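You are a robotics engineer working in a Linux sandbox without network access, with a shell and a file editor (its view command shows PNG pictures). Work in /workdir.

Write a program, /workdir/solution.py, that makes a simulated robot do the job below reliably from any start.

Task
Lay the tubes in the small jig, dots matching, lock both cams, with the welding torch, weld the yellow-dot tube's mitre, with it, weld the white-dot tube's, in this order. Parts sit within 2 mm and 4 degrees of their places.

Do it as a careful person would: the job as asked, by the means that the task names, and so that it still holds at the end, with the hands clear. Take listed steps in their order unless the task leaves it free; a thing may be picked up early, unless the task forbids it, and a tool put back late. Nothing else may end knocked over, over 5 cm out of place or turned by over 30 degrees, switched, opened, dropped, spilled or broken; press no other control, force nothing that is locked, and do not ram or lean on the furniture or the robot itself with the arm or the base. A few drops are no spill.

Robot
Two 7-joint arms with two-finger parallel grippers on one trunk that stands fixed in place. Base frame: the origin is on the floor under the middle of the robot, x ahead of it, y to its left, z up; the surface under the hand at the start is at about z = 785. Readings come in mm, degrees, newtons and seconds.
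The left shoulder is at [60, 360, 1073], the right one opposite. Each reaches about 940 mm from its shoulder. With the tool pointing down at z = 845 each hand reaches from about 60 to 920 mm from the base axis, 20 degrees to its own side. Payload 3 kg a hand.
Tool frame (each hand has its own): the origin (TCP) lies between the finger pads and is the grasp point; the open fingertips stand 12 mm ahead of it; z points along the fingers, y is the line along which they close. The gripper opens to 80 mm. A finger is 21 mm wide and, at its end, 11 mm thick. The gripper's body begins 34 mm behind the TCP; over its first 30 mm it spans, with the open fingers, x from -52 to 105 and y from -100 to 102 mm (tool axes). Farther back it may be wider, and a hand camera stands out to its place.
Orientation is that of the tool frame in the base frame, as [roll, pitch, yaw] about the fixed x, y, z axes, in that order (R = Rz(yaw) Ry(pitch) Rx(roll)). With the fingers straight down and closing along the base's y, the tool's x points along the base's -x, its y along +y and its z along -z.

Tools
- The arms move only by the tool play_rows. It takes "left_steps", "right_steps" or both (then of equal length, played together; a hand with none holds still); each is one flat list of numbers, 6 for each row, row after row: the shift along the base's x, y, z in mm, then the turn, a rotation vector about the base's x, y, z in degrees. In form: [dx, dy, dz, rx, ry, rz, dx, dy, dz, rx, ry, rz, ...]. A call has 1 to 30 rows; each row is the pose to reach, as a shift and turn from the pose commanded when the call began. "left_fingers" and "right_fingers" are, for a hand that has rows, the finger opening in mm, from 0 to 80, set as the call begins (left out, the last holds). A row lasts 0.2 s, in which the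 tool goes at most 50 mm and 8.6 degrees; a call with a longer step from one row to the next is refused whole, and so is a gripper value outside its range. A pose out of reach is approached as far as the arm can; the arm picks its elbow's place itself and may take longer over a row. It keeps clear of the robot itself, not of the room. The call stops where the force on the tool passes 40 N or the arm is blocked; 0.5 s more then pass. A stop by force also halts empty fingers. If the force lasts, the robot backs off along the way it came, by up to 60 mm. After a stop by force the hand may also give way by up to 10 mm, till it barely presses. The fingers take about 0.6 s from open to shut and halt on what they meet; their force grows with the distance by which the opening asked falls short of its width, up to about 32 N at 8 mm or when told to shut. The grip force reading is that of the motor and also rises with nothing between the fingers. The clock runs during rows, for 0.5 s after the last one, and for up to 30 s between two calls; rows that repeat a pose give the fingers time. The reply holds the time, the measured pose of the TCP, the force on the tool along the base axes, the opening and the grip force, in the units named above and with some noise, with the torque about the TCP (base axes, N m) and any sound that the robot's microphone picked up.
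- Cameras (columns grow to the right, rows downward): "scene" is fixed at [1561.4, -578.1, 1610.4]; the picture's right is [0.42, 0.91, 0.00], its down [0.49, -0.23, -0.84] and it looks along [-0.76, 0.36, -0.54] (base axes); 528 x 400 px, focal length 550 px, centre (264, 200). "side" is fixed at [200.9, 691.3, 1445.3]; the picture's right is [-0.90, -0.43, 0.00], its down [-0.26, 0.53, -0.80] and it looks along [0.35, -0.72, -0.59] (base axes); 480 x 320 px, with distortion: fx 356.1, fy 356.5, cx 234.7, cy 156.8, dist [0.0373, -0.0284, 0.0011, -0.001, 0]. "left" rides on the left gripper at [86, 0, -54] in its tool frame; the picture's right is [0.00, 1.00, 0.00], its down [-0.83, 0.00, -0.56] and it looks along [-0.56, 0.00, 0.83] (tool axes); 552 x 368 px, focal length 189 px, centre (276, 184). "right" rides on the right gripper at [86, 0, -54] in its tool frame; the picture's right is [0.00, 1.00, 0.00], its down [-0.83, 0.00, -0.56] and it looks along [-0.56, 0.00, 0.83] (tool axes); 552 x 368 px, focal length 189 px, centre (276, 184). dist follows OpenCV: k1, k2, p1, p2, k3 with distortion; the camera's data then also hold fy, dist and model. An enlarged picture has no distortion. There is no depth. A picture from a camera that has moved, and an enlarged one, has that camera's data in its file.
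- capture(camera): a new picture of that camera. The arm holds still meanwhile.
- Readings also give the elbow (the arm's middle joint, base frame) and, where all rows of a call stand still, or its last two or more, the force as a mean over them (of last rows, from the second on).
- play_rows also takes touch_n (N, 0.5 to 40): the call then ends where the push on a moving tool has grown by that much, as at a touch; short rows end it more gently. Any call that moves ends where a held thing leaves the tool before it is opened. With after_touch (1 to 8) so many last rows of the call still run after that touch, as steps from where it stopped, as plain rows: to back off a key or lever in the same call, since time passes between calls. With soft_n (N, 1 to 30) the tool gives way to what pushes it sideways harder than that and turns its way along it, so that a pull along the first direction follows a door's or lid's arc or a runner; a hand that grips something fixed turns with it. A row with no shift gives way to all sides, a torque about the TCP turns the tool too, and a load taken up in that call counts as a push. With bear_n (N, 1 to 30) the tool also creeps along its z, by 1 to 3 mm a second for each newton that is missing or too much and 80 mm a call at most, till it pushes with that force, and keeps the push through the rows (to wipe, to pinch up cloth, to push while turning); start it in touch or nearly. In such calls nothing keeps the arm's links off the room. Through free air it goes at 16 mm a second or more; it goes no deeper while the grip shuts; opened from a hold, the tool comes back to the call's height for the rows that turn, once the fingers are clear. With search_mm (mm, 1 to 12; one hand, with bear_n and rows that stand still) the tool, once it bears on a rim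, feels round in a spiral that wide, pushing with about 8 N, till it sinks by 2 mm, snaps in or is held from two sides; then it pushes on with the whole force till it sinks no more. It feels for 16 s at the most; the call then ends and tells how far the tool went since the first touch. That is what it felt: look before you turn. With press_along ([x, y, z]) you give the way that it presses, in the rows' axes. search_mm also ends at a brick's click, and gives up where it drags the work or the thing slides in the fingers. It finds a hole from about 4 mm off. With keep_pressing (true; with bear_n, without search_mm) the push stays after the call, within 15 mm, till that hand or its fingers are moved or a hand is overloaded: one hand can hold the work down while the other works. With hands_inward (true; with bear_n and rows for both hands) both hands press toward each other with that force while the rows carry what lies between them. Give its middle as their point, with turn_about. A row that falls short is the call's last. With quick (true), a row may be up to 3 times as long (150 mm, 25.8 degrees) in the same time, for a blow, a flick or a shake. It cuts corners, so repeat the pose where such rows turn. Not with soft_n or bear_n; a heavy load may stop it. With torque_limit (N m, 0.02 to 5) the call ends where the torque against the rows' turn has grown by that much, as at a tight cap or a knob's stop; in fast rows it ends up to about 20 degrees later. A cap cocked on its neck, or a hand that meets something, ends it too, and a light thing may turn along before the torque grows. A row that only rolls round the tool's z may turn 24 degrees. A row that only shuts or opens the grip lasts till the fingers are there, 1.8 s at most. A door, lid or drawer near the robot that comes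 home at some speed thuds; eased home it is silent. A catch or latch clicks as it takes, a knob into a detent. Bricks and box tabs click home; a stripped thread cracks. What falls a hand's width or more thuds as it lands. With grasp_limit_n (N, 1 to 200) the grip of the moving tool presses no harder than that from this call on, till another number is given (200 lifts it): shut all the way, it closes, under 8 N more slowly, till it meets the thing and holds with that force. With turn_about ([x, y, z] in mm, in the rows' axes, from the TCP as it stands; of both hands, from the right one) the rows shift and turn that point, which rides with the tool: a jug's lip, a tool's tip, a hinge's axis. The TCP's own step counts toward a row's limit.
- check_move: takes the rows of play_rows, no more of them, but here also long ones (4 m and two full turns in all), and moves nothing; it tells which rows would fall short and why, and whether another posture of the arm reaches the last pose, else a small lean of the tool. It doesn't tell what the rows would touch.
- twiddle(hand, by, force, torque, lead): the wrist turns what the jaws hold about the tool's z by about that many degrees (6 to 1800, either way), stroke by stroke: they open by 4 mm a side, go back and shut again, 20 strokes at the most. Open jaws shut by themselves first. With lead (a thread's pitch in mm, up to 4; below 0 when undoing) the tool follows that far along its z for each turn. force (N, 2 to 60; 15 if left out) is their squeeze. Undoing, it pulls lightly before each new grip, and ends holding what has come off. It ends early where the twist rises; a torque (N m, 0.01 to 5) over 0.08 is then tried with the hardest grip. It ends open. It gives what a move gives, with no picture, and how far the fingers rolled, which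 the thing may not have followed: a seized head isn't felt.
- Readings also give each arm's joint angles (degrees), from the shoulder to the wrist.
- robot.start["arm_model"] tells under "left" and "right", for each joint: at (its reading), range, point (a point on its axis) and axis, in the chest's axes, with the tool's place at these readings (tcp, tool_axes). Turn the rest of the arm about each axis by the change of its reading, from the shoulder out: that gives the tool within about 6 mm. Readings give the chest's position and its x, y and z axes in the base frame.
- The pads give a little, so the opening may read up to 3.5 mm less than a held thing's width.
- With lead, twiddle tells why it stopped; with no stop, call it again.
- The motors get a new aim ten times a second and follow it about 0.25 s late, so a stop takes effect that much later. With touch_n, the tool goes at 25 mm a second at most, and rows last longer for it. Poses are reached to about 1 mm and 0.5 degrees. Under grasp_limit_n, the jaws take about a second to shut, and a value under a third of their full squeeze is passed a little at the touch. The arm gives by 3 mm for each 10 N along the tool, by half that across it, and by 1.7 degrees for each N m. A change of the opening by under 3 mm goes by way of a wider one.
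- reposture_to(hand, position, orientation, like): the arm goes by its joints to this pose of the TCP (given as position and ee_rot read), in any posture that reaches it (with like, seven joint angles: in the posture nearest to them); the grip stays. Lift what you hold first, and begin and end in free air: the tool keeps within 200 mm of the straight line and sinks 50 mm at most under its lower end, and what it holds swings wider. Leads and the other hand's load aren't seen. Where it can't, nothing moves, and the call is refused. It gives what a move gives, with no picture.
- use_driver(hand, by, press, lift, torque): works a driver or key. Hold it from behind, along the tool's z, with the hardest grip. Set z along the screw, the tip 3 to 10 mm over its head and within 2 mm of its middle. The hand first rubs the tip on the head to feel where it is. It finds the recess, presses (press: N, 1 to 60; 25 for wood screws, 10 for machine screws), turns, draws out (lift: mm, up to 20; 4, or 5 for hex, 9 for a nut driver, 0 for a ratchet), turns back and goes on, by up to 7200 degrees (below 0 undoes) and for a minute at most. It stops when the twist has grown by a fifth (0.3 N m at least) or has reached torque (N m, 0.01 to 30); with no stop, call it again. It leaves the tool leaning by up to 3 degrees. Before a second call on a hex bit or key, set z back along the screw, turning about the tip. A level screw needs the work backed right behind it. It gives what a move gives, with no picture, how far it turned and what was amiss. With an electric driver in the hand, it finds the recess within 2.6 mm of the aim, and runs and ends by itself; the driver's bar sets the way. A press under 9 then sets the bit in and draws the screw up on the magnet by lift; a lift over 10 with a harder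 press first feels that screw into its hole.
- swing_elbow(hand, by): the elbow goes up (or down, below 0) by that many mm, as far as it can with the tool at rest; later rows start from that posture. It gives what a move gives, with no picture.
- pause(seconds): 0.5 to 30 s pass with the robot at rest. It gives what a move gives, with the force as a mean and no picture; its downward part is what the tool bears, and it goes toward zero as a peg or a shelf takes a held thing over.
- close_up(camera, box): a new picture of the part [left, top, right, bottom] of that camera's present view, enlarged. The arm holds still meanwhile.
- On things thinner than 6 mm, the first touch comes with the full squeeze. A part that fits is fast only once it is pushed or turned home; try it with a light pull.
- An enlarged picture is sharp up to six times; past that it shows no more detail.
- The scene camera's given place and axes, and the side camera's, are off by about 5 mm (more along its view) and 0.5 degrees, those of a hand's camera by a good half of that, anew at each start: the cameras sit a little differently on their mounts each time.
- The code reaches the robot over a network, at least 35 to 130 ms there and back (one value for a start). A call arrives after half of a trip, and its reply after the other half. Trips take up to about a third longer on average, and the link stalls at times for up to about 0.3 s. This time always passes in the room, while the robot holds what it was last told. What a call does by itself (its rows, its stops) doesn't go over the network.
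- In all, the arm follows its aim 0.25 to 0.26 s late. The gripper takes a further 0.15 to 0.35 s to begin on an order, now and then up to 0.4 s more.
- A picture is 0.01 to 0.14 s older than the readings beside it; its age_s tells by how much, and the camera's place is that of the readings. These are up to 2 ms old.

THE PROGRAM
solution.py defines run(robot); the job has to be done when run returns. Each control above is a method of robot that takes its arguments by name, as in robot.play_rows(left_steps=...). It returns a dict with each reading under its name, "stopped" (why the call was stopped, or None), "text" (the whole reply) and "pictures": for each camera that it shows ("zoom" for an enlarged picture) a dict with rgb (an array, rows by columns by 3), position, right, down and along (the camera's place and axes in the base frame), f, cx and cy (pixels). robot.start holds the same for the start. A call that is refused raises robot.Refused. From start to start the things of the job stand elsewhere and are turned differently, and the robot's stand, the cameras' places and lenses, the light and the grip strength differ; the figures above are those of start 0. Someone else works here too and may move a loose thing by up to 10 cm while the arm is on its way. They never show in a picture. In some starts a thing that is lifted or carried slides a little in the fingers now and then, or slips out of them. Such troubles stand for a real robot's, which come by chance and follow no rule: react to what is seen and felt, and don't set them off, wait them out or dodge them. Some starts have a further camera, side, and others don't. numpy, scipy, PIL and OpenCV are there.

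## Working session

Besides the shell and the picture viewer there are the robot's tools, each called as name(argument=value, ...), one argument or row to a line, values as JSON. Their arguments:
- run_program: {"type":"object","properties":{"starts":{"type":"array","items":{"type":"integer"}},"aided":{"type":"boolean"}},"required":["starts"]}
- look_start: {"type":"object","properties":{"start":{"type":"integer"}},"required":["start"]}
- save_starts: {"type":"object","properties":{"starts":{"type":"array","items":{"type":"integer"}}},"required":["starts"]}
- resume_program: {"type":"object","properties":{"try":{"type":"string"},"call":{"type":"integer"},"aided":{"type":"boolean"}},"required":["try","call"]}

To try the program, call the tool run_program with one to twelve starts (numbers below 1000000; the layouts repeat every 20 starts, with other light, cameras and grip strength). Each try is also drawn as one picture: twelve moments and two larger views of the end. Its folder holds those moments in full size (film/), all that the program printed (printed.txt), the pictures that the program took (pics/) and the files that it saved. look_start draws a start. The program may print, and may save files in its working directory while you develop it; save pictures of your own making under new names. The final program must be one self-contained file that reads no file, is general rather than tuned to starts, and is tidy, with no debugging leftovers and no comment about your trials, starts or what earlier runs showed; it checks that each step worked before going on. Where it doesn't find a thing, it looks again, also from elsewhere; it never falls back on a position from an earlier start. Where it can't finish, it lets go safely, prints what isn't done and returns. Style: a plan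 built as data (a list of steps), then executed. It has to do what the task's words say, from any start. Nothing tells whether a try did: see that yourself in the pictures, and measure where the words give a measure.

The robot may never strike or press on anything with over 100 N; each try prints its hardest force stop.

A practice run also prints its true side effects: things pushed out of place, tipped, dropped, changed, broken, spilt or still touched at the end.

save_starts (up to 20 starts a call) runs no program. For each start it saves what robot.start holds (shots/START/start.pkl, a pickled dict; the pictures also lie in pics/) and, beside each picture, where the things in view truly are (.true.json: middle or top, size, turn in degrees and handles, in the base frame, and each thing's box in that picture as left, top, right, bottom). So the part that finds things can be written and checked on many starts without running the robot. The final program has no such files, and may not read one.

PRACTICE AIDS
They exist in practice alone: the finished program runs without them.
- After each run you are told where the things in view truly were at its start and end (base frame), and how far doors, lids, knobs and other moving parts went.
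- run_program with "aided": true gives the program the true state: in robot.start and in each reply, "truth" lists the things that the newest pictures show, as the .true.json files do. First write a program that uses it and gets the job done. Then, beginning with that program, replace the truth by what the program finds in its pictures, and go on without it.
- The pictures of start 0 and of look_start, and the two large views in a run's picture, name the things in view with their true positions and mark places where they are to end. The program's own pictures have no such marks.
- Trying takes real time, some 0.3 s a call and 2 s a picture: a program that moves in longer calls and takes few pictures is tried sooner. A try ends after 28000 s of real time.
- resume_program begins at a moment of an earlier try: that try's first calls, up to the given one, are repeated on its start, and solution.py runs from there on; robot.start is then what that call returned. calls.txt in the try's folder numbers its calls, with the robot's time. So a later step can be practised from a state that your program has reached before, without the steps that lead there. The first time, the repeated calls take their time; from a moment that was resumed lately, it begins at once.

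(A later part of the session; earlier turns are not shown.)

```bash
cd /workdir && wc -l src/*.py && cat src/h_job.py
```

```text
  102 src/a_core.py
  121 src/b_dots.py
   90 src/c_shapes.py
  141 src/d_parts.py
  109 src/e_torch.py
   55 src/f_jig.py
  192 src/g_arms.py
  653 src/h_job.py
 1463 total


# ---------------------------------------------------------------- the job

ATTEMPTS = 5
HANDLINGS = 30
PART_OPENING = 35.0
CARRY_HEIGHT = 52.0
FINGERTIP = 12.0
# The part of the table beside the jig where the parts lie, in the jig's frame.
FREE_X, FREE_Y = (-175.0, 115.0), (215.0, 620.0)
TORCH_GRIP = Pose([13.0, 0.0, 1.5], rotation(z=180))
TWIST_PIVOT = np.array([-10.5, 0.0, -1.5])
# The torque about the fingers' closing line at which the torch doesn't creep, and its change per degree of lean.
NEUTRAL_TORQUE, TORQUE_PER_LEAN = -0.045, 0.012
TRIGGER_OPENING = 70.0
# Where a left finger waits, 3 mm off the trigger, in the torch's frame; it pushes along the tool's -y.
TRIGGER_SPOT = Pose([-14.0, 30.0, 2.0], rotation(z=-10) @ DOWN)
FINGER_IN_TOOL = Pose([-8.0, 32.0, 0.0])
TRIGGER_READY, TRIGGER_PRESSED = 4.2, 10.0
STAND_OFF = Pose([0.0, 0.0, -260.0])
TIP_HEIGHT = 1.5
SEAM_START, SEAM_END = 1.0, DIAGONAL - 1.0
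# The arc must not burn between calls, so the rows of one call set the pace along a seam.
WELD_STEP = (SEAM_END - SEAM_START) / (MAX_ROWS - 2)


def torch_turn(heading, pitch, roll, lean=0.0):
    """Orientation of the torch: tail to `heading`, raised by `pitch`, trigger rolled under, tail leant right."""
    return rotation(z=heading) @ rotation(y=-pitch) @ rotation(x=180 + roll) @ rotation(y=lean)


class Job:
    def __init__(self, robot):
        self.rig = Rig(robot)
        self.left, self.right = self.rig.left, self.rig.right
        self.jig = None
        self.cable_on_jig = False
        self.places = {}
        self.seated = set()
        self.last_touched = []
        self.handlings_left = HANDLINGS
        self.torch_home = None
        self.torch_in_hand = None
        self.screw_in_hand = None
        self.trigger_depth = TRIGGER_PRESSED

    # ------------------------------------------------------------ finding the jig

    def park(self, hand):
        hand.travel(Pose([540.0, 440.0 * hand.sign, CLEAR_Z + 150], DOWN))

    def find_jig(self):
        self.park(self.left)
        for x, y, yaw in [(560, -120, 20), (640, 40, 50), (450, -40, 0), (600, -320, -20)]:
            view = self.right.look(np.array([x, y, TABLE_Z]), 400, yaw, 12, radius=280)
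            self.jig = search_jig(view, (x, y), 300, 300)
            if self.jig is not None:
                break
        else:
            raise Setback('the jig was not found')
        views = self.calibrate(self.right, [(210, 0, 35), (200, -50, 20), (190, 110, 20)])
        self.cable_on_jig = np.mean([cable_across(view, self.jig) for view in views]) > 0.5

    def calibrate(self, hand, viewpoints):
        """Measure the hand's camera and the jig together, with more pictures while they disagree."""
        middle, pictures = self.jig @ [0, 45, 0], []
        for extra_turn in (0, 25, -25):
            for distance, yaw, slant in viewpoints:
                pictures.append(hand.look(middle, distance, hand.azimuth(middle) + yaw + extra_turn, slant).picture)
            result = calibrate(pictures, self.jig)
            if result is not None:
                hand.mount, self.jig = result
                return [View(picture, hand.mount) for picture in pictures]
        raise Setback("the jig's dots could not be measured")

    def clear_jig(self):
        """Get the right arm out of the way, and with it the torch's cable if that lies on the jig."""
        if self.cable_on_jig:
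            self.take_torch()
        else:
            self.park(self.right)

    def measure_jig(self):
        self.calibrate(self.left, [(200, 60, 22), (220, 0, 45), (190, -55, 25), (190, -125, 20)])

    # ------------------------------------------------------------ finding the parts

    def other_parts(self, part):
        known = {**self.places, **{other: self.jig @ other.seat for other in self.seated}}
        return [pose for other, pose in known.items() if other is not part]

    def survey(self, part, middle, turn):
        """Look at a place from three sides and note the loose parts there; returns the pose of one, or None."""
        def possible(pose):
            x, y, _ = self.jig.inverse @ pose.p
            clear = all(axis_gap(pose, other) > SECTION - 5 for other in self.other_parts(part))
            return clear and x < 150 and y > -120 and pose.p[2] > TABLE_Z + 9

        self.left.untwist()
        views = [self.left.look(middle, 370, yaw + turn, slant, radius=240)
                 for yaw, slant in [(-160, 25), (-90, 30), (20, 22)]]
        found = {other: search_part(views, other, middle) for other in PARTS if other not in self.seated}
        self.places.update({other: pose for other, pose in found.items() if pose})
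        pose = self.places.pop(part, None)
        if pose and (self.jig.inverse @ pose.p)[1] > FREE_Y[0] + 10:
            return pose
        return search_fallen(views, part, middle, possible)

    def find_part(self, part):
        """Where a loose part lies: as seen earlier, or near where it was let go, on the table or on the jig."""
        pose = self.places.pop(part, None)
        middles = [*self.last_touched, self.jig @ [-20, 390, 15], self.jig @ [0, 130, 15]]
        for turn, middle in product((0, 35, -20), middles):
            pose = pose or self.survey(part, middle, turn)
        if pose is None:
            raise Setback(f'the {part.name} was not found')
        self.last_touched = []
        return pose

    # ------------------------------------------------------------ putting a fallen or hemmed-in part right

    def room(self, part, pose):
        """How far a part's axis is from the other parts and from the rim of the free table."""
        x, y, _ = (self.jig.inverse @ pose @ AXIS).T
        rims = [x.min() - FREE_X[0], FREE_X[1] - x.max(), y.min() - FREE_Y[0], FREE_Y[1] - y.max()]
        return min(rims + [axis_gap(pose, other) for other in self.other_parts(part)])

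    def let_go(self, opening):
        self.left.set_fingers(opening)
        self.left.move(self.left.pose.raised(35), speed=15)
        self.last_touched = [self.left.pose.at_height(TABLE_Z + SECTION).p]

    def set_down(self, part, grip):
        """Put the held part on a free place of the table; returns its pose there, or None if it slipped."""
        def cost(spot):
            tool = spot @ grip
            effort = 0.02 * norm(tool.p - hand.pose.p) + 40 * (hand.wrist_strain(tool) / 150) ** 4
            return effort - min(self.room(part, spot), 70) - min(hand.spare_reach(tool), 50)

        hand = self.left
        spot = min((self.jig @ Pose([x, y, SECTION / 2 - PLATE_THICKNESS])
                    for x, y in product(range(-70, 41, 10), range(260, 561, 10))), key=cost)
        down, height = spot @ grip, min(hand.pose.p[2] + 62, CLEAR_Z - 15)
        if hand.move(hand.pose.at_height(height), down.at_height(height), down.raised(25), speed=30):
            hand.feel_toward(down.raised(-3), 6)
        landed = hand.gap > SECTION - 3 and abs(hand.pose.p[2] - down.p[2]) < 5
        self.let_go(hand.gap + 10 if hand.gap > SECTION else PART_OPENING)
        return spot if landed else None

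    def bear_along(self, touch, shift):
        """Set the shut fingertips on a part and draw them along while they bear down on it."""
        hand = self.left
        hand.move(touch.raised(30))
        hand.set_fingers(0)
        if hand.move(touch.raised(6), exact=True, touch_n=6) and hand.feel_toward(touch.raised(-4), 3, step=1.5) > 1.5:
            hand.follow([hand.pose.shifted(share * shift) for share in np.linspace(-0.1, 1, 22).clip(0)], bear_n=6)
        hand.move(hand.pose.shifted(6 * unit(shift)).raised(40))

    def drag_clear(self, part, pose, touch):
        """Draw a part that can't be gripped toward where it has most room."""
        shift = max((rotation(z=angle) @ [30, 0, 0] for angle in range(0, 360, 30)),
                    key=lambda shift: self.room(part, pose.shifted(shift)))
        self.bear_along(touch, shift)
        self.last_touched = [pose.p + shift]

    def rearrange(self, part, pose):
        """Take a part to a free place and, if its dot isn't up, tip it over one edge so that the dot rises."""
        hand, lying = self.left, frame_along(pose.p, pose.R[:, 0])
        if lying.R[:, 1] @ pose.R[:, 2] > 0:
            lying = lying @ Pose(R=rotation(z=180))
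        _, dot_aside, dot_up = lying.R.T @ pose.R[:, 2]
        width = SECTION * (abs(dot_aside) + abs(dot_up))
        side = min((0, 180), key=lambda side: max(hand.wrist_strain(Pose(pose.p, rotation(z=yaw + side) @ DOWN))
                                                  for yaw in (lying.yaw, self.jig.yaw)))
        upright = rotation(z=lying.yaw + side) @ DOWN
        hand.untwist()
        for along in (0, 30, -30):
            hold = Pose(lying @ [along, 0, 0], upright).raised(FINGERTIP - 1)
            hand.travel(hold.raised(40), fingers=width + 11)
            if hand.feel_toward(hold, 8, step=5) < 5:
                hand.set_fingers(0)
                if SECTION - 3 < hand.gap < DIAGONAL + 2:
                    break
                hand.set_fingers(width + 11)
        else:
            hand.move(hand.pose.raised(40))
            return self.drag_clear(part, pose, Pose(pose.p, upright).raised(width / 2 + FINGERTIP))
        spot = self.set_down(part, lying.inverse @ hand.pose)
        if spot and dot_up < 0.3 and width < SECTION + 6:
            edge = spot @ Pose([0, SECTION / 2, SECTION / 2], rotation(x=-16))
            self.bear_along(edge @ Pose([0, 2, FINGERTIP], rotation(z=side) @ DOWN), 30 * spot.R[:, 1])

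    # ------------------------------------------------------------ laying the parts

    def choose_grip(self, part, pose):
        """Tool pose in the part's frame; it leans toward the shoulder where the seat is far off."""
        def grip(side, lean):
            along = 0.0 if part is BAR else -8.0 - lean
            return Pose([along, 0.0, 11.5], rotation(y=-lean) @ rotation(z=side) @ DOWN)

        seat = self.jig @ part.seat
        side = min((0, 180) if part is BAR else (0,),
                   key=lambda side: max(self.left.wrist_strain(place @ grip(side, 0)) for place in (pose, seat)))
        lean = next((lean for lean in range(0, 15, 2) if self.left.spare_reach(seat @ grip(side, lean)) > 20), 15)
        return grip(side, lean)

    def pick_part(self, part, pose):
        """Take hold of a part after a last look at it; returns the grip, or None if it isn't held."""
        hand, grip = self.left, self.choose_grip(part, pose)
        hand.untwist()
        above = (pose @ grip).raised(32)
        if not hand.travel(above, fingers=PART_OPENING):
            if not (hand.straighten(above.raised(120)) and hand.move(above)):
                return None
        pose = sight_part(hand.picture(), part, pose)
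        if pose is None:
            return None
        if not hand.move((pose @ grip).raised(20), exact=True, touch_n=8):
            return None
        if hand.feel_toward(pose @ grip, 8, step=5) > 3:
            return None
        hand.set_fingers(0)
        if abs(hand.gap - SECTION) > 3:
            hand.set_fingers(PART_OPENING)
            return None
        return pose.inverse @ hand.pose

    def holds_part(self):
        return abs(self.left.gap - SECTION) < 3

    def look_at_grip(self, part, grip):
        """The grip as the camera sees it now."""
        view = self.left.picture()
        pose = self.left.pose @ grip.inverse
        pose, _ = fit([Edges(view, 4.0)], part.shape, pose, (4, 0, 2, 0, 3, 0), grip.p)
        pose, quality = fit([Edges(view, 1.2)], part.shape, pose, (1, 0.3, 0.7, 0.3, 1, 0.2), grip.p)
        return pose.inverse @ self.left.pose

    def seat_part(self, part, grip):
        """Carry the held part to its slot and lower it in; False if it didn't go down."""
        hand, seat = self.left, self.jig @ part.seat
        back = self.jig.R[:, 1]
        lead, slack = (2.5, 2.5) if part is BAR else (5.0, 1.5)
        over = (seat @ grip).shifted(lead * back).raised(CARRY_HEIGHT)
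        hand.move(hand.pose.at_height(over.p[2]), over, speed=35)
        for aside, shift in [(0.0, 0.0), (-1.5, 0.5), (1.5, 0.5), (0.0, -1.2), (0.0, 1.5)]:
            if not self.holds_part():
                return False
            grip = self.look_at_grip(part, grip)
            down = (seat @ grip).shifted(self.jig.R @ [aside, slack + shift, 0])
            near = down.shifted((lead - slack) * back)
            if hand.move(near.raised(35), near.raised(20), down.raised(20), speed=10, exact=True, touch_n=10):
                if hand.feel_toward(down.raised(-2), 10) < 4:
                    if part is BAR:
                        hand.feel_toward(hand.pose.shifted(-(slack + shift + 1.5) * back).raised(1), 7, step=1.5)
                    return True
            hand.move(over, speed=15)
        return False

    def is_seated(self, part, view):
        seat = self.jig @ part.seat
        pose = sight_part(view, part, seat)
        if pose is None:
            return False
        x, y, _ = self.jig.inverse @ pose.p - part.seat.p
        return abs(x) < 2.0 and -2.0 < y < (2.5 if part is BAR else 4.5) and seat.gap_to(pose)[1] < 3

    def lay_from(self, part, pose):
        """Take a part that lies dot up to its slot; False if it isn't there afterwards."""
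        grip = self.pick_part(part, pose)
        if grip is None:
            self.last_touched = [pose.p]
            return False
        if not self.seat_part(part, grip) and self.holds_part():
            self.set_down(part, grip)
            self.restore_parts()
            return False
        self.let_go(PART_OPENING)
        return self.is_seated(part, self.left.picture())

    def lay(self, part):
        tried = None
        while self.handlings_left > 0:
            self.handlings_left -= 1
            pose = self.find_part(part)
            if pose.R[2, 2] < 0.98 or (tried and norm(pose.p - tried.p) < 4):
                self.rearrange(part, pose)
                tried = None
            elif self.lay_from(part, pose):
                self.seated.add(part)
                self.last_touched = []
                return
            else:
                tried = pose
        raise Setback(f'the {part.name} could not be seated')

    def stray_parts(self):
        """The laid parts that none of three looks shows in their places."""
        unseen = [part for part in PARTS if part in self.seated]
        for yaw, slant in [(-90, 45), (-60, 25), (-125, 25)]:
            if unseen:
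                view = self.left.look(self.jig @ [0, 40, SECTION], 170, yaw, slant)
                unseen = [part for part in unseen if not self.is_seated(part, view)]
        return unseen

    def restore_parts(self):
        for part in self.stray_parts():
            self.seated.discard(part)
            self.last_touched = [self.jig @ part.seat.p]
< truncated lines 320-357 >
... 15]
        for yaw, slant in [(20, 8), (80, 15), (-40, 15)]:
            view = self.right.look(middle, 400, yaw, slant, radius=290)
            pose, quality = search_torch([view], middle, 220, 240)
            if quality > 0.42:
                return pose
        return None

    def holds_torch(self):
        return self.torch_in_hand is not None and abs(self.right.gap - 2 * HANDLE_RADIUS + 2.5) < 4

    def pick_torch(self):
        hand = self.right
        self.torch_in_hand = self.screw_in_hand = None
        self.park(self.left)
        pose = self.find_torch()
        if pose is None:
            return
        pose = Pose(pose.p, torch_turn(pose.yaw, 0, 0))
        hand.travel((pose @ TORCH_GRIP).raised(55), fingers=60)
        view = hand.picture()
        pose, _ = fit([Edges(view, 3.0)], HANDLE, pose, (4, 3, 0, 0, 0, 2))
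        pose, quality = fit([Edges(view, 1.5)], HANDLE, pose, (2, 1, 0, 0, 0, 0.5))
        if quality < 0.4:
            return
        hand.move((pose @ TORCH_GRIP).raised(35))
        if hand.feel_toward(pose @ TORCH_GRIP, 10, step=5) < 4:
            hand.set_fingers(0)
            self.torch_in_hand = TORCH_GRIP.inverse
        if self.holds_torch():
            self.torch_home = self.torch_home or pose
            hand.move(*self.lifting_path(pose), speed=22, turn=6)
        if not self.holds_torch():
            hand.set_fingers(60)

    def lifting_path(self, rest):
        """Tool poses that raise the torch and only then stand it up, so that its cable unwinds."""
        place, heading = (rest @ TORCH_GRIP).p, rest.yaw
        stages = [(50, heading, 4, 0), (130, heading, 8, 0), (200, heading, 14, 40),
                  (250, heading - 5, 22, 80), (330, self.jig.yaw + 14, 44, 90)]
        return [Pose(place + [0, 0, rise], torch_turn(*angles) @ TORCH_GRIP.R) for rise, *angles in stages]

    def track_torch(self):
        """Follow the torch in the fingers by the screw on its handle; False if it has to be measured anew."""
        pivot = Pose(TWIST_PIVOT)
        view = View(self.right.picture().picture, self.right.mount, pivot.inverse @ CAMERA_IN_TOOL)
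        before, seen = self.screw_in_hand, find_screw(view)
        self.screw_in_hand = seen
        if seen is None:
            return False
        if before is not None:
            eye, ray = view.pose.p, unit(seen - view.pose.p)
            swung = eye - ray * (ray @ eye + np.sqrt(max((ray @ eye) ** 2 - eye @ eye + before @ before, 0)))
            if abs(swung[1] - before[1]) < 1.2 and norm(swung - seen) < 1.3:
                swing = Pose(R=Rotation.from_rotvec(np.cross(unit(before), unit(swung))).as_matrix())
                self.torch_in_hand, self.screw_in_hand = pivot @ swing @ pivot.inverse @ self.torch_in_hand, swung
                return True
        square = pivot.inverse @ TORCH_GRIP.inverse
        along, _, aside = square @ SCREW
        slide = np.sqrt(max(seen[0] ** 2 + seen[2] ** 2 - aside ** 2, 0)) - along
        twist = bearing([along + slide, aside]) - bearing(seen[[0, 2]])
        self.torch_in_hand = (pivot @ Pose(R=rotation(y=twist)) @ Pose(R=rotation(z=bearing([along, seen[1]])))
                              @ square.shifted([slide, 0, 0]))
        return False

    def take_torch(self):
        for _ in range(ATTEMPTS):
            if not self.holds_torch():
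                self.pick_torch()
        if not self.holds_torch():
            raise Setback('the torch could not be picked up')

    @property
    def twist(self):
        """Degrees by which the torch has turned in the fingers, its nozzle toward the right hand's camera."""
        return bearing([-self.torch_in_hand.R[0, 0], self.torch_in_hand.R[2, 0]])

    @property
    def tip(self):
        return self.right.pose @ self.torch_in_hand @ WIRE_TIP

    def torch_at(self, tip, turn):
        """Tool pose that puts the wire's tip at a point."""
        return Pose(tip, turn) @ Pose(-WIRE_TIP) @ self.torch_in_hand.inverse

    def put_torch_back(self):
        if not self.holds_torch():
            return
        hand, down = self.right, self.torch_home @ TORCH_GRIP
        self.park(self.left)
        hand.move(*self.lifting_path(self.torch_home)[:0:-1], down.raised(90), speed=22, turn=6)
        hand.feel_toward(down.raised(-2), 15, step=5)
        hand.set_fingers(60)
        self.torch_in_hand = None
        hand.move(hand.pose.raised(100), speed=25)

    def withdraw(self):
        self.park(self.left)
        self.park(self.right)

    def free_left_hand(self):
        """After a setback: leave the torch, or lower and release what the left hand holds."""
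        hand = self.left
        if hand.pose.R[2, 2] > -0.4:
            self.back_away()
        elif hand.gap > 10 and hand.reading('grip_force') > 10:
            hand.feel_toward(hand.pose.at_height(TABLE_Z + FINGERTIP), 6, step=5)
            self.let_go(hand.gap + 10)

    # ------------------------------------------------------------ welding

    def seam_point(self, part, along, height=TIP_HEIGHT):
        """A point over the top of a tube's mitre, `along` mm from the frame's outer corner."""
        inward = along / np.sqrt(2)
        return self.jig @ [np.sign(part.seat.p[0]) * (80 - inward), inward - 12.5, SECTION + height]

    def welding_turn(self, part, trim=0.0):
        """The stance of the torch that strains its cable least while both hands reach the whole seam."""
        def cost(stance):
            heading, pitch, lean = stance
            torches = [Pose(self.seam_point(part, along), turn(stance)) @ Pose(-WIRE_TIP) for along in (-5, DIAGONAL)]
            spare = min(min(self.right.spare_reach(torch @ self.torch_in_hand.inverse),
                            self.left.spare_reach(torch @ TRIGGER_SPOT @ FINGER_IN_TOOL.inverse)) for torch in torches)
            return pitch + 2 * abs(lean) + 0.6 * abs(heading - 12) + 10 * max(20 - spare, 0)

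        def turn(stance):
            heading, pitch, lean = stance
            return torch_turn(self.jig.yaw + heading, pitch, 90, lean + trim + 2 - 0.6 * self.twist)

        return turn(min(product(range(0, 25, 4), range(44, 69, 4), range(-4, 11, 2)), key=cost))

    def face_torch(self, goal, opening):
        """Bring the left hand level with the torch, then straight toward it until 50 mm short of a pose."""
        hand, far = self.left, goal @ STAND_OFF
        hand.move(Pose(far.p, hand.pose.R), fingers=opening)
        return hand.reposture(far, [100, 80, -105]) and hand.move(goal @ Pose([0, 0, -50]), speed=35)

    def back_away(self):
        """Draw the level left hand straight back from the torch and turn its fingers down."""
        hand = self.left
        hand.move(hand.pose @ STAND_OFF, speed=30)
        hand.straighten(Pose(hand.pose.p, rotation(z=-60) @ DOWN))

    def square_torch(self):
        """Push the torch's tail back with the left fingertips, after the cable has turned it in the fingers."""
        goal = self.right.pose @ TORCH_GRIP.inverse @ Pose([56.0, 0.0, HANDLE_RADIUS + 8], DOWN)
        if self.face_torch(goal, 0):
            self.left.feel_toward(goal, 14, step=4)
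        self.back_away()
        self.torch_in_hand, self.screw_in_hand = TORCH_GRIP.inverse, None
        self.track_torch()

    def hover(self, part):
        """Hold the torch over a seam, leant so that it rests in the fingers; False if it doesn't."""
        spot, trim = self.seam_point(part, DIAGONAL / 2, 40), 0.0
        self.track_torch()
        for trims_left in range(ATTEMPTS + 1, -1, -1):
            station = self.torch_at(spot, self.welding_turn(part, trim))
            if not self.right.move(station, speed=25, turn=5) or not self.holds_torch():
                return False
            tracked = self.track_torch()
            if self.screw_in_hand is None or self.twist > 8:
                self.square_torch()
            elif tracked and norm(self.tip - spot) < 6:
                wanted = np.clip(trim + (NEUTRAL_TORQUE - self.right.mean_torque()[1]) / TORQUE_PER_LEAN, -7, 7)
                if abs(wanted - trim) < 1.5 or trims_left < 2:
                    return True
                trim = wanted
        return False

    def measure_tip(self):
        """Refine how the torch sits in the right hand from two views by the left camera; False if it can't."""
        hand, torch = self.left, self.right.pose @ self.torch_in_hand
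        middle = torch @ (WIRE_TIP - 45 * NOZZLE_AXIS)
        hand.untwist()
        views = [hand.look(middle, 325, hand.azimuth(middle) + yaw, 52, radius=80, above=0) for yaw in (12, -48)]
        if not self.track_torch() or norm(self.tip - torch @ WIRE_TIP) > 1.5:
            return False
        for blur, shape, scale in [(6.0, SWAN_NECK, 1.0), (3.0, SWAN_NECK, 0.4), (1.5, NOZZLE, 0.15)]:
            edges = [Edges(view, blur) for view in views]
            torch, _ = fit(edges, shape, torch, scale * np.array([2.5, 0, 0, 2, 1.5, 1.2]), TORCH_GRIP.p)
        if min(match([one], NOZZLE, torch) for one in edges) < 0.3:
            return False
        self.torch_in_hand = self.right.pose.inverse @ torch
        return True

    def trigger_pose(self, push, turn=None):
        """Left tool pose with the trigger pushed; the right fingers centre the handle exactly."""
        torch = self.torch_in_hand.shifted([0, -(self.torch_in_hand @ TORCH_GRIP.p)[1], 0])
        spot = self.right.pose @ torch @ TRIGGER_SPOT
        return Pose(spot.p, spot.R if turn is None else turn) @ FINGER_IN_TOOL.inverse @ Pose([0, -push, 0])

    def guide_torch(self, shifts, pushes):
        """Shift both hands together, row by row, with the trigger pushed as listed."""
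        left = [self.trigger_pose(push, self.left.pose.R).shifted(shift) for push, shift in zip(pushes, shifts)]
        return self.rig.play({self.right: [self.right.pose.shifted(shift) for shift in shifts], self.left: left})

    def line_up(self, part, along):
        """Bring the tip to a spot of the seam, arriving in the direction of travel as the joints stick a little."""
        spot = self.seam_point(part, along)
        run_up = spot - self.seam_point(part, along - 6)
        for tolerance in (0.0, 0.6, 0.7, 0.8, 1.0, 1.2, 1.5):
            if not self.track_torch() or not self.holds_torch():
                return False
            miss = spot - self.tip
            if norm(miss * [1, 1, 0.4]) < tolerance:
                return True
            way = np.linspace(np.zeros(3), miss - run_up, int(min(norm(miss) / 3, 20)) + 3)[1:]
            if not self.guide_torch([*way, *np.linspace(miss - run_up, miss, 7)[1:]],
                                    [2.0] * len(way) + [*np.linspace(2.0, TRIGGER_READY, 6)]):
                return False
        return False

    def weld_run(self, part, start, end):
        """One pull of the trigger along a stretch of a seam; the push is deepened if the switch didn't click."""
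        spots = np.r_[np.linspace(start, end, round((end - start) / WELD_STEP) + 1), end]
        pushes = [self.trigger_depth + 1] + [self.trigger_depth] * (len(spots) - 2) + [TRIGGER_READY]
        self.guide_torch([self.seam_point(part, spot) - self.seam_point(part, start) for spot in spots], pushes)
        if 'click' not in self.rig.readings['text']:
            self.trigger_depth += 0.8

    def weld_stretches(self, part, stretches):
        """Lay a left finger on the trigger and weld stretches of a seam; False if no run was made."""
        turn, runs = (self.right.pose @ self.torch_in_hand).R, 0
        if self.right.move(self.torch_at(self.seam_point(part, stretches[0][0], 12), turn), speed=10, touch_n=5):
            rest = self.trigger_pose(0)
            if self.face_torch(rest, TRIGGER_OPENING) and self.left.feel_toward(rest, 5, step=5) < 3:
                while runs < len(stretches) and self.line_up(part, stretches[runs][0]):
                    self.weld_run(part, *stretches[runs])
                    runs += 1
                self.left.move(self.left.pose @ Pose([0, TRIGGER_READY, 0]))
            self.back_away()
        self.right.move(self.right.pose.raised(30), self.right.pose.shifted([0, -90, 50]), speed=20)
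        return runs > 0

    def bare_stretches(self, part):
        """The stretches of a seam that show no bead from either of two sides."""
        spots = np.arange(1.0, DIAGONAL - 1)
        seam = np.array([self.seam_point(part, spot, 0.5) for spot in spots])
        covered = np.zeros(len(spots), bool)
        for yaw, slant in [(-90, 36), (-60, 28)]:
            covered |= bead_shows(self.left.look(seam.mean(0), 220, yaw, slant, radius=30), seam)
            gaps = np.flatnonzero(np.diff(np.r_[True, covered, True])).reshape(-1, 2)
            stretches = [(spots[first] - 0.5, spots[past - 1] - 0.7) for first, past in gaps if past - first > 2]
            if not stretches:
                break
        self.left.move(self.left.pose.shifted([0, 150, 80]))
        return stretches

    def weld(self, part):
        stretches, failures = [(SEAM_START, SEAM_END)], 0
        for _ in range(ATTEMPTS + 2):
            self.take_torch()
            if self.hover(part) and self.measure_tip() and self.weld_stretches(part, stretches):
                stretches = self.bare_stretches(part)
                if not stretches:
                    return
            else:
                failures += 1
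                if failures % 2 == 0:
                    self.put_torch_back()
        raise Setback(f"the {part.name}'s mitre could not be welded")


PLAN = [
    ('find the jig', Job.find_jig),
    ('clear the way to the jig', Job.clear_jig),
    ('measure the jig', Job.measure_jig),
    ('lay the red-dot bar', Job.lay, BAR),
    ('lay the yellow-dot tube', Job.lay, YELLOW),
    ('lay the white-dot tube', Job.lay, WHITE),
    ('put back any part that was knocked', Job.restore_parts),
    ('lock the yellow cam', Job.lock, YELLOW_CAM),
    ('lock the white cam', Job.lock, WHITE_CAM),
    ('check the parts', Job.check_parts),
    ('take the torch', Job.take_torch),
    ("weld the yellow-dot tube's mitre", Job.weld, YELLOW),
    ("weld the white-dot tube's mitre", Job.weld, WHITE),
    ('put the torch back', Job.put_torch_back),
    ('take the hands clear', Job.withdraw),
]
WIND_DOWN = [
    ('free the left hand', Job.free_left_hand),
    *PLAN[-2:],
]


def perform(job, title, action, *arguments):
    """Run one step; False if it failed."""
    try:
        action(job, *arguments)
    except (Setback, job.rig.robot.Refused) as reason:
        print(f'Could not {title}: {reason}.')
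        return False
    return True


def run(robot):
    job = Job(robot)
    for number, step in enumerate(PLAN):
        if not perform(job, *step):
            for closing_step in WIND_DOWN:
                perform(job, *closing_step)
            print('Not done: ' + '; '.join(title for title, *_ in PLAN[number:max(number + 1, len(PLAN) - 2)]) + '.')
            return
    print('The job is done.')
```

```bash
cd /workdir && sed -n 315,362p src/h_job.py; cat src/g_arms.py
```

```text
    def lock(self, cam):
        hand = self.left

        def grip(angle):
            return self.jig @ cam.knob(angle) @ Pose([0, 0, 3.5], rotation(z=90 - 90 * cam.side) @ DOWN)

        def seen_angle():
            return cam_angle(hand.picture(), self.jig, cam)[0]

        hand.untwist()
        hand.travel(grip(0).at_height(CLEAR_Z), fingers=30)
        for _ in range(3):
            angle = max(seen_angle(), 0.0)
            if angle > 84:
                return
            hand.move(grip(angle).raised(25), exact=True)
            if hand.feel_toward(grip(angle), 8, step=5) < 3:
                hand.set_fingers(0)
                if 14 < hand.gap < 21:
                    hand.follow([grip(a) for a in np.linspace(angle, 91.5, 29)] + [grip(91.5)])
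                hand.set_fingers(30)
            hand.move(hand.pose.at_height(CLEAR_Z), speed=25)
        if seen_angle() <= 84:
            raise Setback(f'the {cam.colour} cam did not lock')

    def check_parts(self):
        strays = self.stray_parts()
        if strays:
            raise Setback(f'the {strays[0].name} is off its place')

    # ------------------------------------------------------------ handling the torch

    def find_torch(self):
        middle = self.jig @ [-30, -230, 15]
        for yaw, slant in [(20, 8), (80, 15), (-40, 15)]:
            view = self.right.look(middle, 400, yaw, slant, radius=290)
            pose, quality = search_torch([view], middle, 220, 240)
            if quality > 0.42:
                return pose
        return None

    def holds_torch(self):
        return self.torch_in_hand is not None and abs(self.right.gap - 2 * HANDLE_RADIUS + 2.5) < 4

    def pick_torch(self):
        hand = self.right
        self.torch_in_hand = self.screw_in_hand = None
        self.park(self.left)


# ---------------------------------------------------------------- the arms

class Setback(Exception):
    """A step could not be done."""


MAX_ROWS = 30
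CLEAR_Z = TABLE_Z + 120.0
WRIST = np.array([0.0, 0.0, -207.0])


def viewpoint(target, distance, yaw, slant, above):
    """Tool pose whose camera sees `target` `slant` degrees off the vertical and `above` its own axis."""
    R = rotation(z=yaw) @ rotation(y=CAMERA_PITCH - slant - above) @ DOWN
    sight = rotation(z=yaw) @ rotation(y=-slant) @ [0.0, 0.0, -1.0]
    return Pose(target - distance * sight - R @ CAMERA_IN_TOOL.p, R)


class Rig:
    """The robot and its latest readings."""

    def __init__(self, robot):
        self.robot, self.readings = robot, robot.start
        self.left, self.right = Hand(self, 'left'), Hand(self, 'right')

    def play(self, paths, **options):
        """Run one call along {hand: poses}; False if it was stopped."""
        for hand, poses in paths.items():
            now = hand.pose
            rows = [np.r_[pose.p - now.p, rotation_vector(pose.R @ now.R.T)] for pose in poses]
            options[hand.side + '_steps'] = np.concatenate(rows).tolist()
        self.readings = self.robot.play_rows(**options)
        return not self.readings['stopped']


class Hand:
    """One arm with its gripper and camera."""

    def __init__(self, rig, side):
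        self.rig, self.side, self.sign = rig, side, 1 if side == 'left' else -1
        self.shoulder = np.array(rig.readings['chest position']) + [60.0, 360.0 * self.sign, 0.0]
        self.mount = np.zeros(7)

    def reading(self, name):
        return self.rig.readings[f'{self.side}_{name}']

    @property
    def pose(self):
        turn = Rotation.from_euler('xyz', self.reading('ee_rot'), degrees=True)
        return Pose(self.reading('position'), turn.as_matrix())

    @property
    def gap(self):
        return self.reading('finger_gap')

    def azimuth(self, point):
        return bearing(point - self.shoulder)

    def wrist_roll(self, pose):
        """About what the last joint reads at a pose, within the turn that it can make."""
        return wrap(self.sign * (bearing(pose.R[:, 1]) - 90 - self.azimuth(pose.p)) + 45) - 45

    def wrist_strain(self, pose):
        """How far, in degrees, the last joint is from the middle of its range at a pose."""
        return abs(self.wrist_roll(pose) + 45)

    def spare_reach(self, pose):
        """How far, in mm, the arm is from being stretched at a pose."""
        wrist = pose @ WRIST - self.shoulder
        along = wrist @ pose.R[:, 2]
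        return 719.0 - np.hypot(along, norm(wrist - along * pose.R[:, 2]) - 88.0)

    def route(self, goals, speed, turn):
        """Rows through the goals, easing into each, the way round that the wrist allows."""
        start, rows = self.pose, []
        joint = self.reading('joint angles')[6]
        roll = joint + wrap(self.wrist_roll(start) - joint)
        for goal in goals:
            spin = wrap(bearing(goal.R[:, 1]) - bearing(start.R[:, 1]))
            roll += self.sign * (spin - self.azimuth(goal.p) + self.azimuth(start.p))
            if abs(spin) > 30:
                unwind = 360 * round((self.wrist_roll(goal) - roll) / 360)
                roll, spin = roll + unwind, spin + self.sign * unwind
            tilt = rotation_vector(rotation(z=-spin) @ goal.R @ start.R.T)
            count = int(1.5 * max(norm(goal.p - start.p) / speed, (abs(spin) + norm(tilt)) / turn)) + 1
            for t in np.arange(1, count + 1) / count:
                s = t * t * (3 - 2 * t)
                rows.append(Pose(start.p + s * (goal.p - start.p),
                                 rotation(z=s * spin) @ rotation(*(s * tilt)) @ start.R))
            start = goal
        return rows

    def follow(self, rows, fingers=None, **options):
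        """Play any number of rows; False if they were stopped or the arm fell well short."""
        if fingers is not None:
            options[self.side + '_fingers'] = fingers
        calls = -(-len(rows) // MAX_ROWS)
        size = -(-len(rows) // calls)
        for first in range(0, len(rows), size):
            chunk = rows[first:first + size]
            distance, angle = self.pose.gap_to(chunk[0])
            if distance > 49 or angle > 8.5:
                chunk = (self.route(chunk[:1], 45, 8) + chunk[1:])[:MAX_ROWS]
            if not self.rig.play({self: chunk}, **options) or not self.is_at(chunk[-1], 15, 8):
                return False
        return True

    def is_at(self, pose, distance, angle):
        return all(np.less(self.pose.gap_to(pose), (distance, angle)))

    def move(self, *goals, speed=45.0, turn=8.0, exact=False, **options):
        """Go through the goals in straight lines; False if the hand didn't get there."""
        arrived = self.follow(self.route(goals, speed, turn) + [goals[-1]], **options)
        for _ in range(2 if exact else 0):
            if arrived and not self.is_at(goals[-1], 0.4, 0.2):
                arrived = self.follow([goals[-1]] * 2, **options)
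        return arrived

    def feel_toward(self, goal, force, step=3.0):
        """Go slowly toward a pose till something is touched; returns the distance left."""
        start = self.pose
        count = int(norm(goal.p - start.p) / step) + 1
        self.follow([Pose(start.p + (goal.p - start.p) * (k + 1) / count, goal.R) for k in range(count)],
                    touch_n=force)
        return norm(goal.p - self.pose.p)

    def set_fingers(self, opening):
        self.follow([self.pose] * 4, fingers=opening)

    def travel(self, goal, **options):
        """Take the empty hand to a pose, passing over what stands on the table."""
        start = self.pose
        stops = [pose.at_height(CLEAR_Z) for pose in (start, goal) if pose.p[2] < CLEAR_Z - 5]
        arrived = self.move(*stops, goal, **options)
        if self.rig.readings['stopped']:
            raise Setback(f'the {self.side} arm met something on its way')
        return arrived

    def reposture(self, goal, wrist):
        """Reach a pose by way of the joints, elbow on top and the last three near `wrist`; False if refused."""
        like = [-self.sign * self.azimuth(goal @ WRIST), 20, 0, 110, *wrist]
        try:
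            self.rig.readings = self.rig.robot.reposture_to(
                hand=self.side, position=goal.p.tolist(), like=like,
                orientation=Rotation.from_matrix(goal.R).as_euler('xyz', degrees=True).tolist())
        except self.rig.robot.Refused:
            return False
        return True

    def straighten(self, goal):
        """Reach a pose high up, fingers down, in the arm's plain posture; False if refused."""
        self.move(self.pose.at_height(max(self.pose.p[2], goal.p[2])))
        return self.reposture(goal, [0, 55, self.wrist_roll(goal)])

    def untwist(self):
        """Bring the arm back to its plain posture if the shoulder or the forearm has wound up."""
        _, _, shoulder, _, forearm, _, _ = self.reading('joint angles')
        if abs(shoulder) > 60 or abs(forearm) > 100:
            self.straighten(self.pose.at_height(max(self.pose.p[2], CLEAR_Z + 100)))

    def rest(self):
        self.rig.readings = self.rig.robot.pause(seconds=0.5)

    def mean_torque(self, count=6):
        """The torque on the resting tool, in its own axes."""
        total = np.zeros(3)
        for _ in range(count):
            self.rest()
            total += self.reading('ft_torque')
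        return total / count @ self.pose.R

    def picture(self, around=None, radius=0.0):
        """A view from rest: the whole picture, or enlarged to a ball round a point."""
        self.rest()
        if around is None:
            return View(self.rig.robot.capture(camera=self.side)['pictures'][self.side], self.mount)
        ball = (self.pose @ CAMERA_IN_TOOL).inverse @ (around + radius * np.vstack([np.eye(3), -np.eye(3)]))
        pixels = np.clip(ball[:, :2] / np.maximum(ball[:, 2:], 1) * 189.3 + [276, 184], 0, [552, 368])
        if np.ptp(pixels, axis=0).min() < 20:
            return self.picture()
        box = np.r_[pixels.min(0), pixels.max(0)].astype(int).tolist()
        return View(self.rig.robot.close_up(camera=self.side, box=box)['pictures']['zoom'], self.mount)

    def look(self, target, distance, yaw, slant, radius=None, above=15.0):
        """Go to a viewpoint, drawn in if it is out of reach, and take a picture."""
        goal = viewpoint(target, distance, yaw, slant, above)
        while self.spare_reach(goal) < 20:
            goal = goal.shifted(10 * unit(self.shoulder - goal.p))
        self.travel(goal)
        return self.picture(target, radius) if radius else self.picture()
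```

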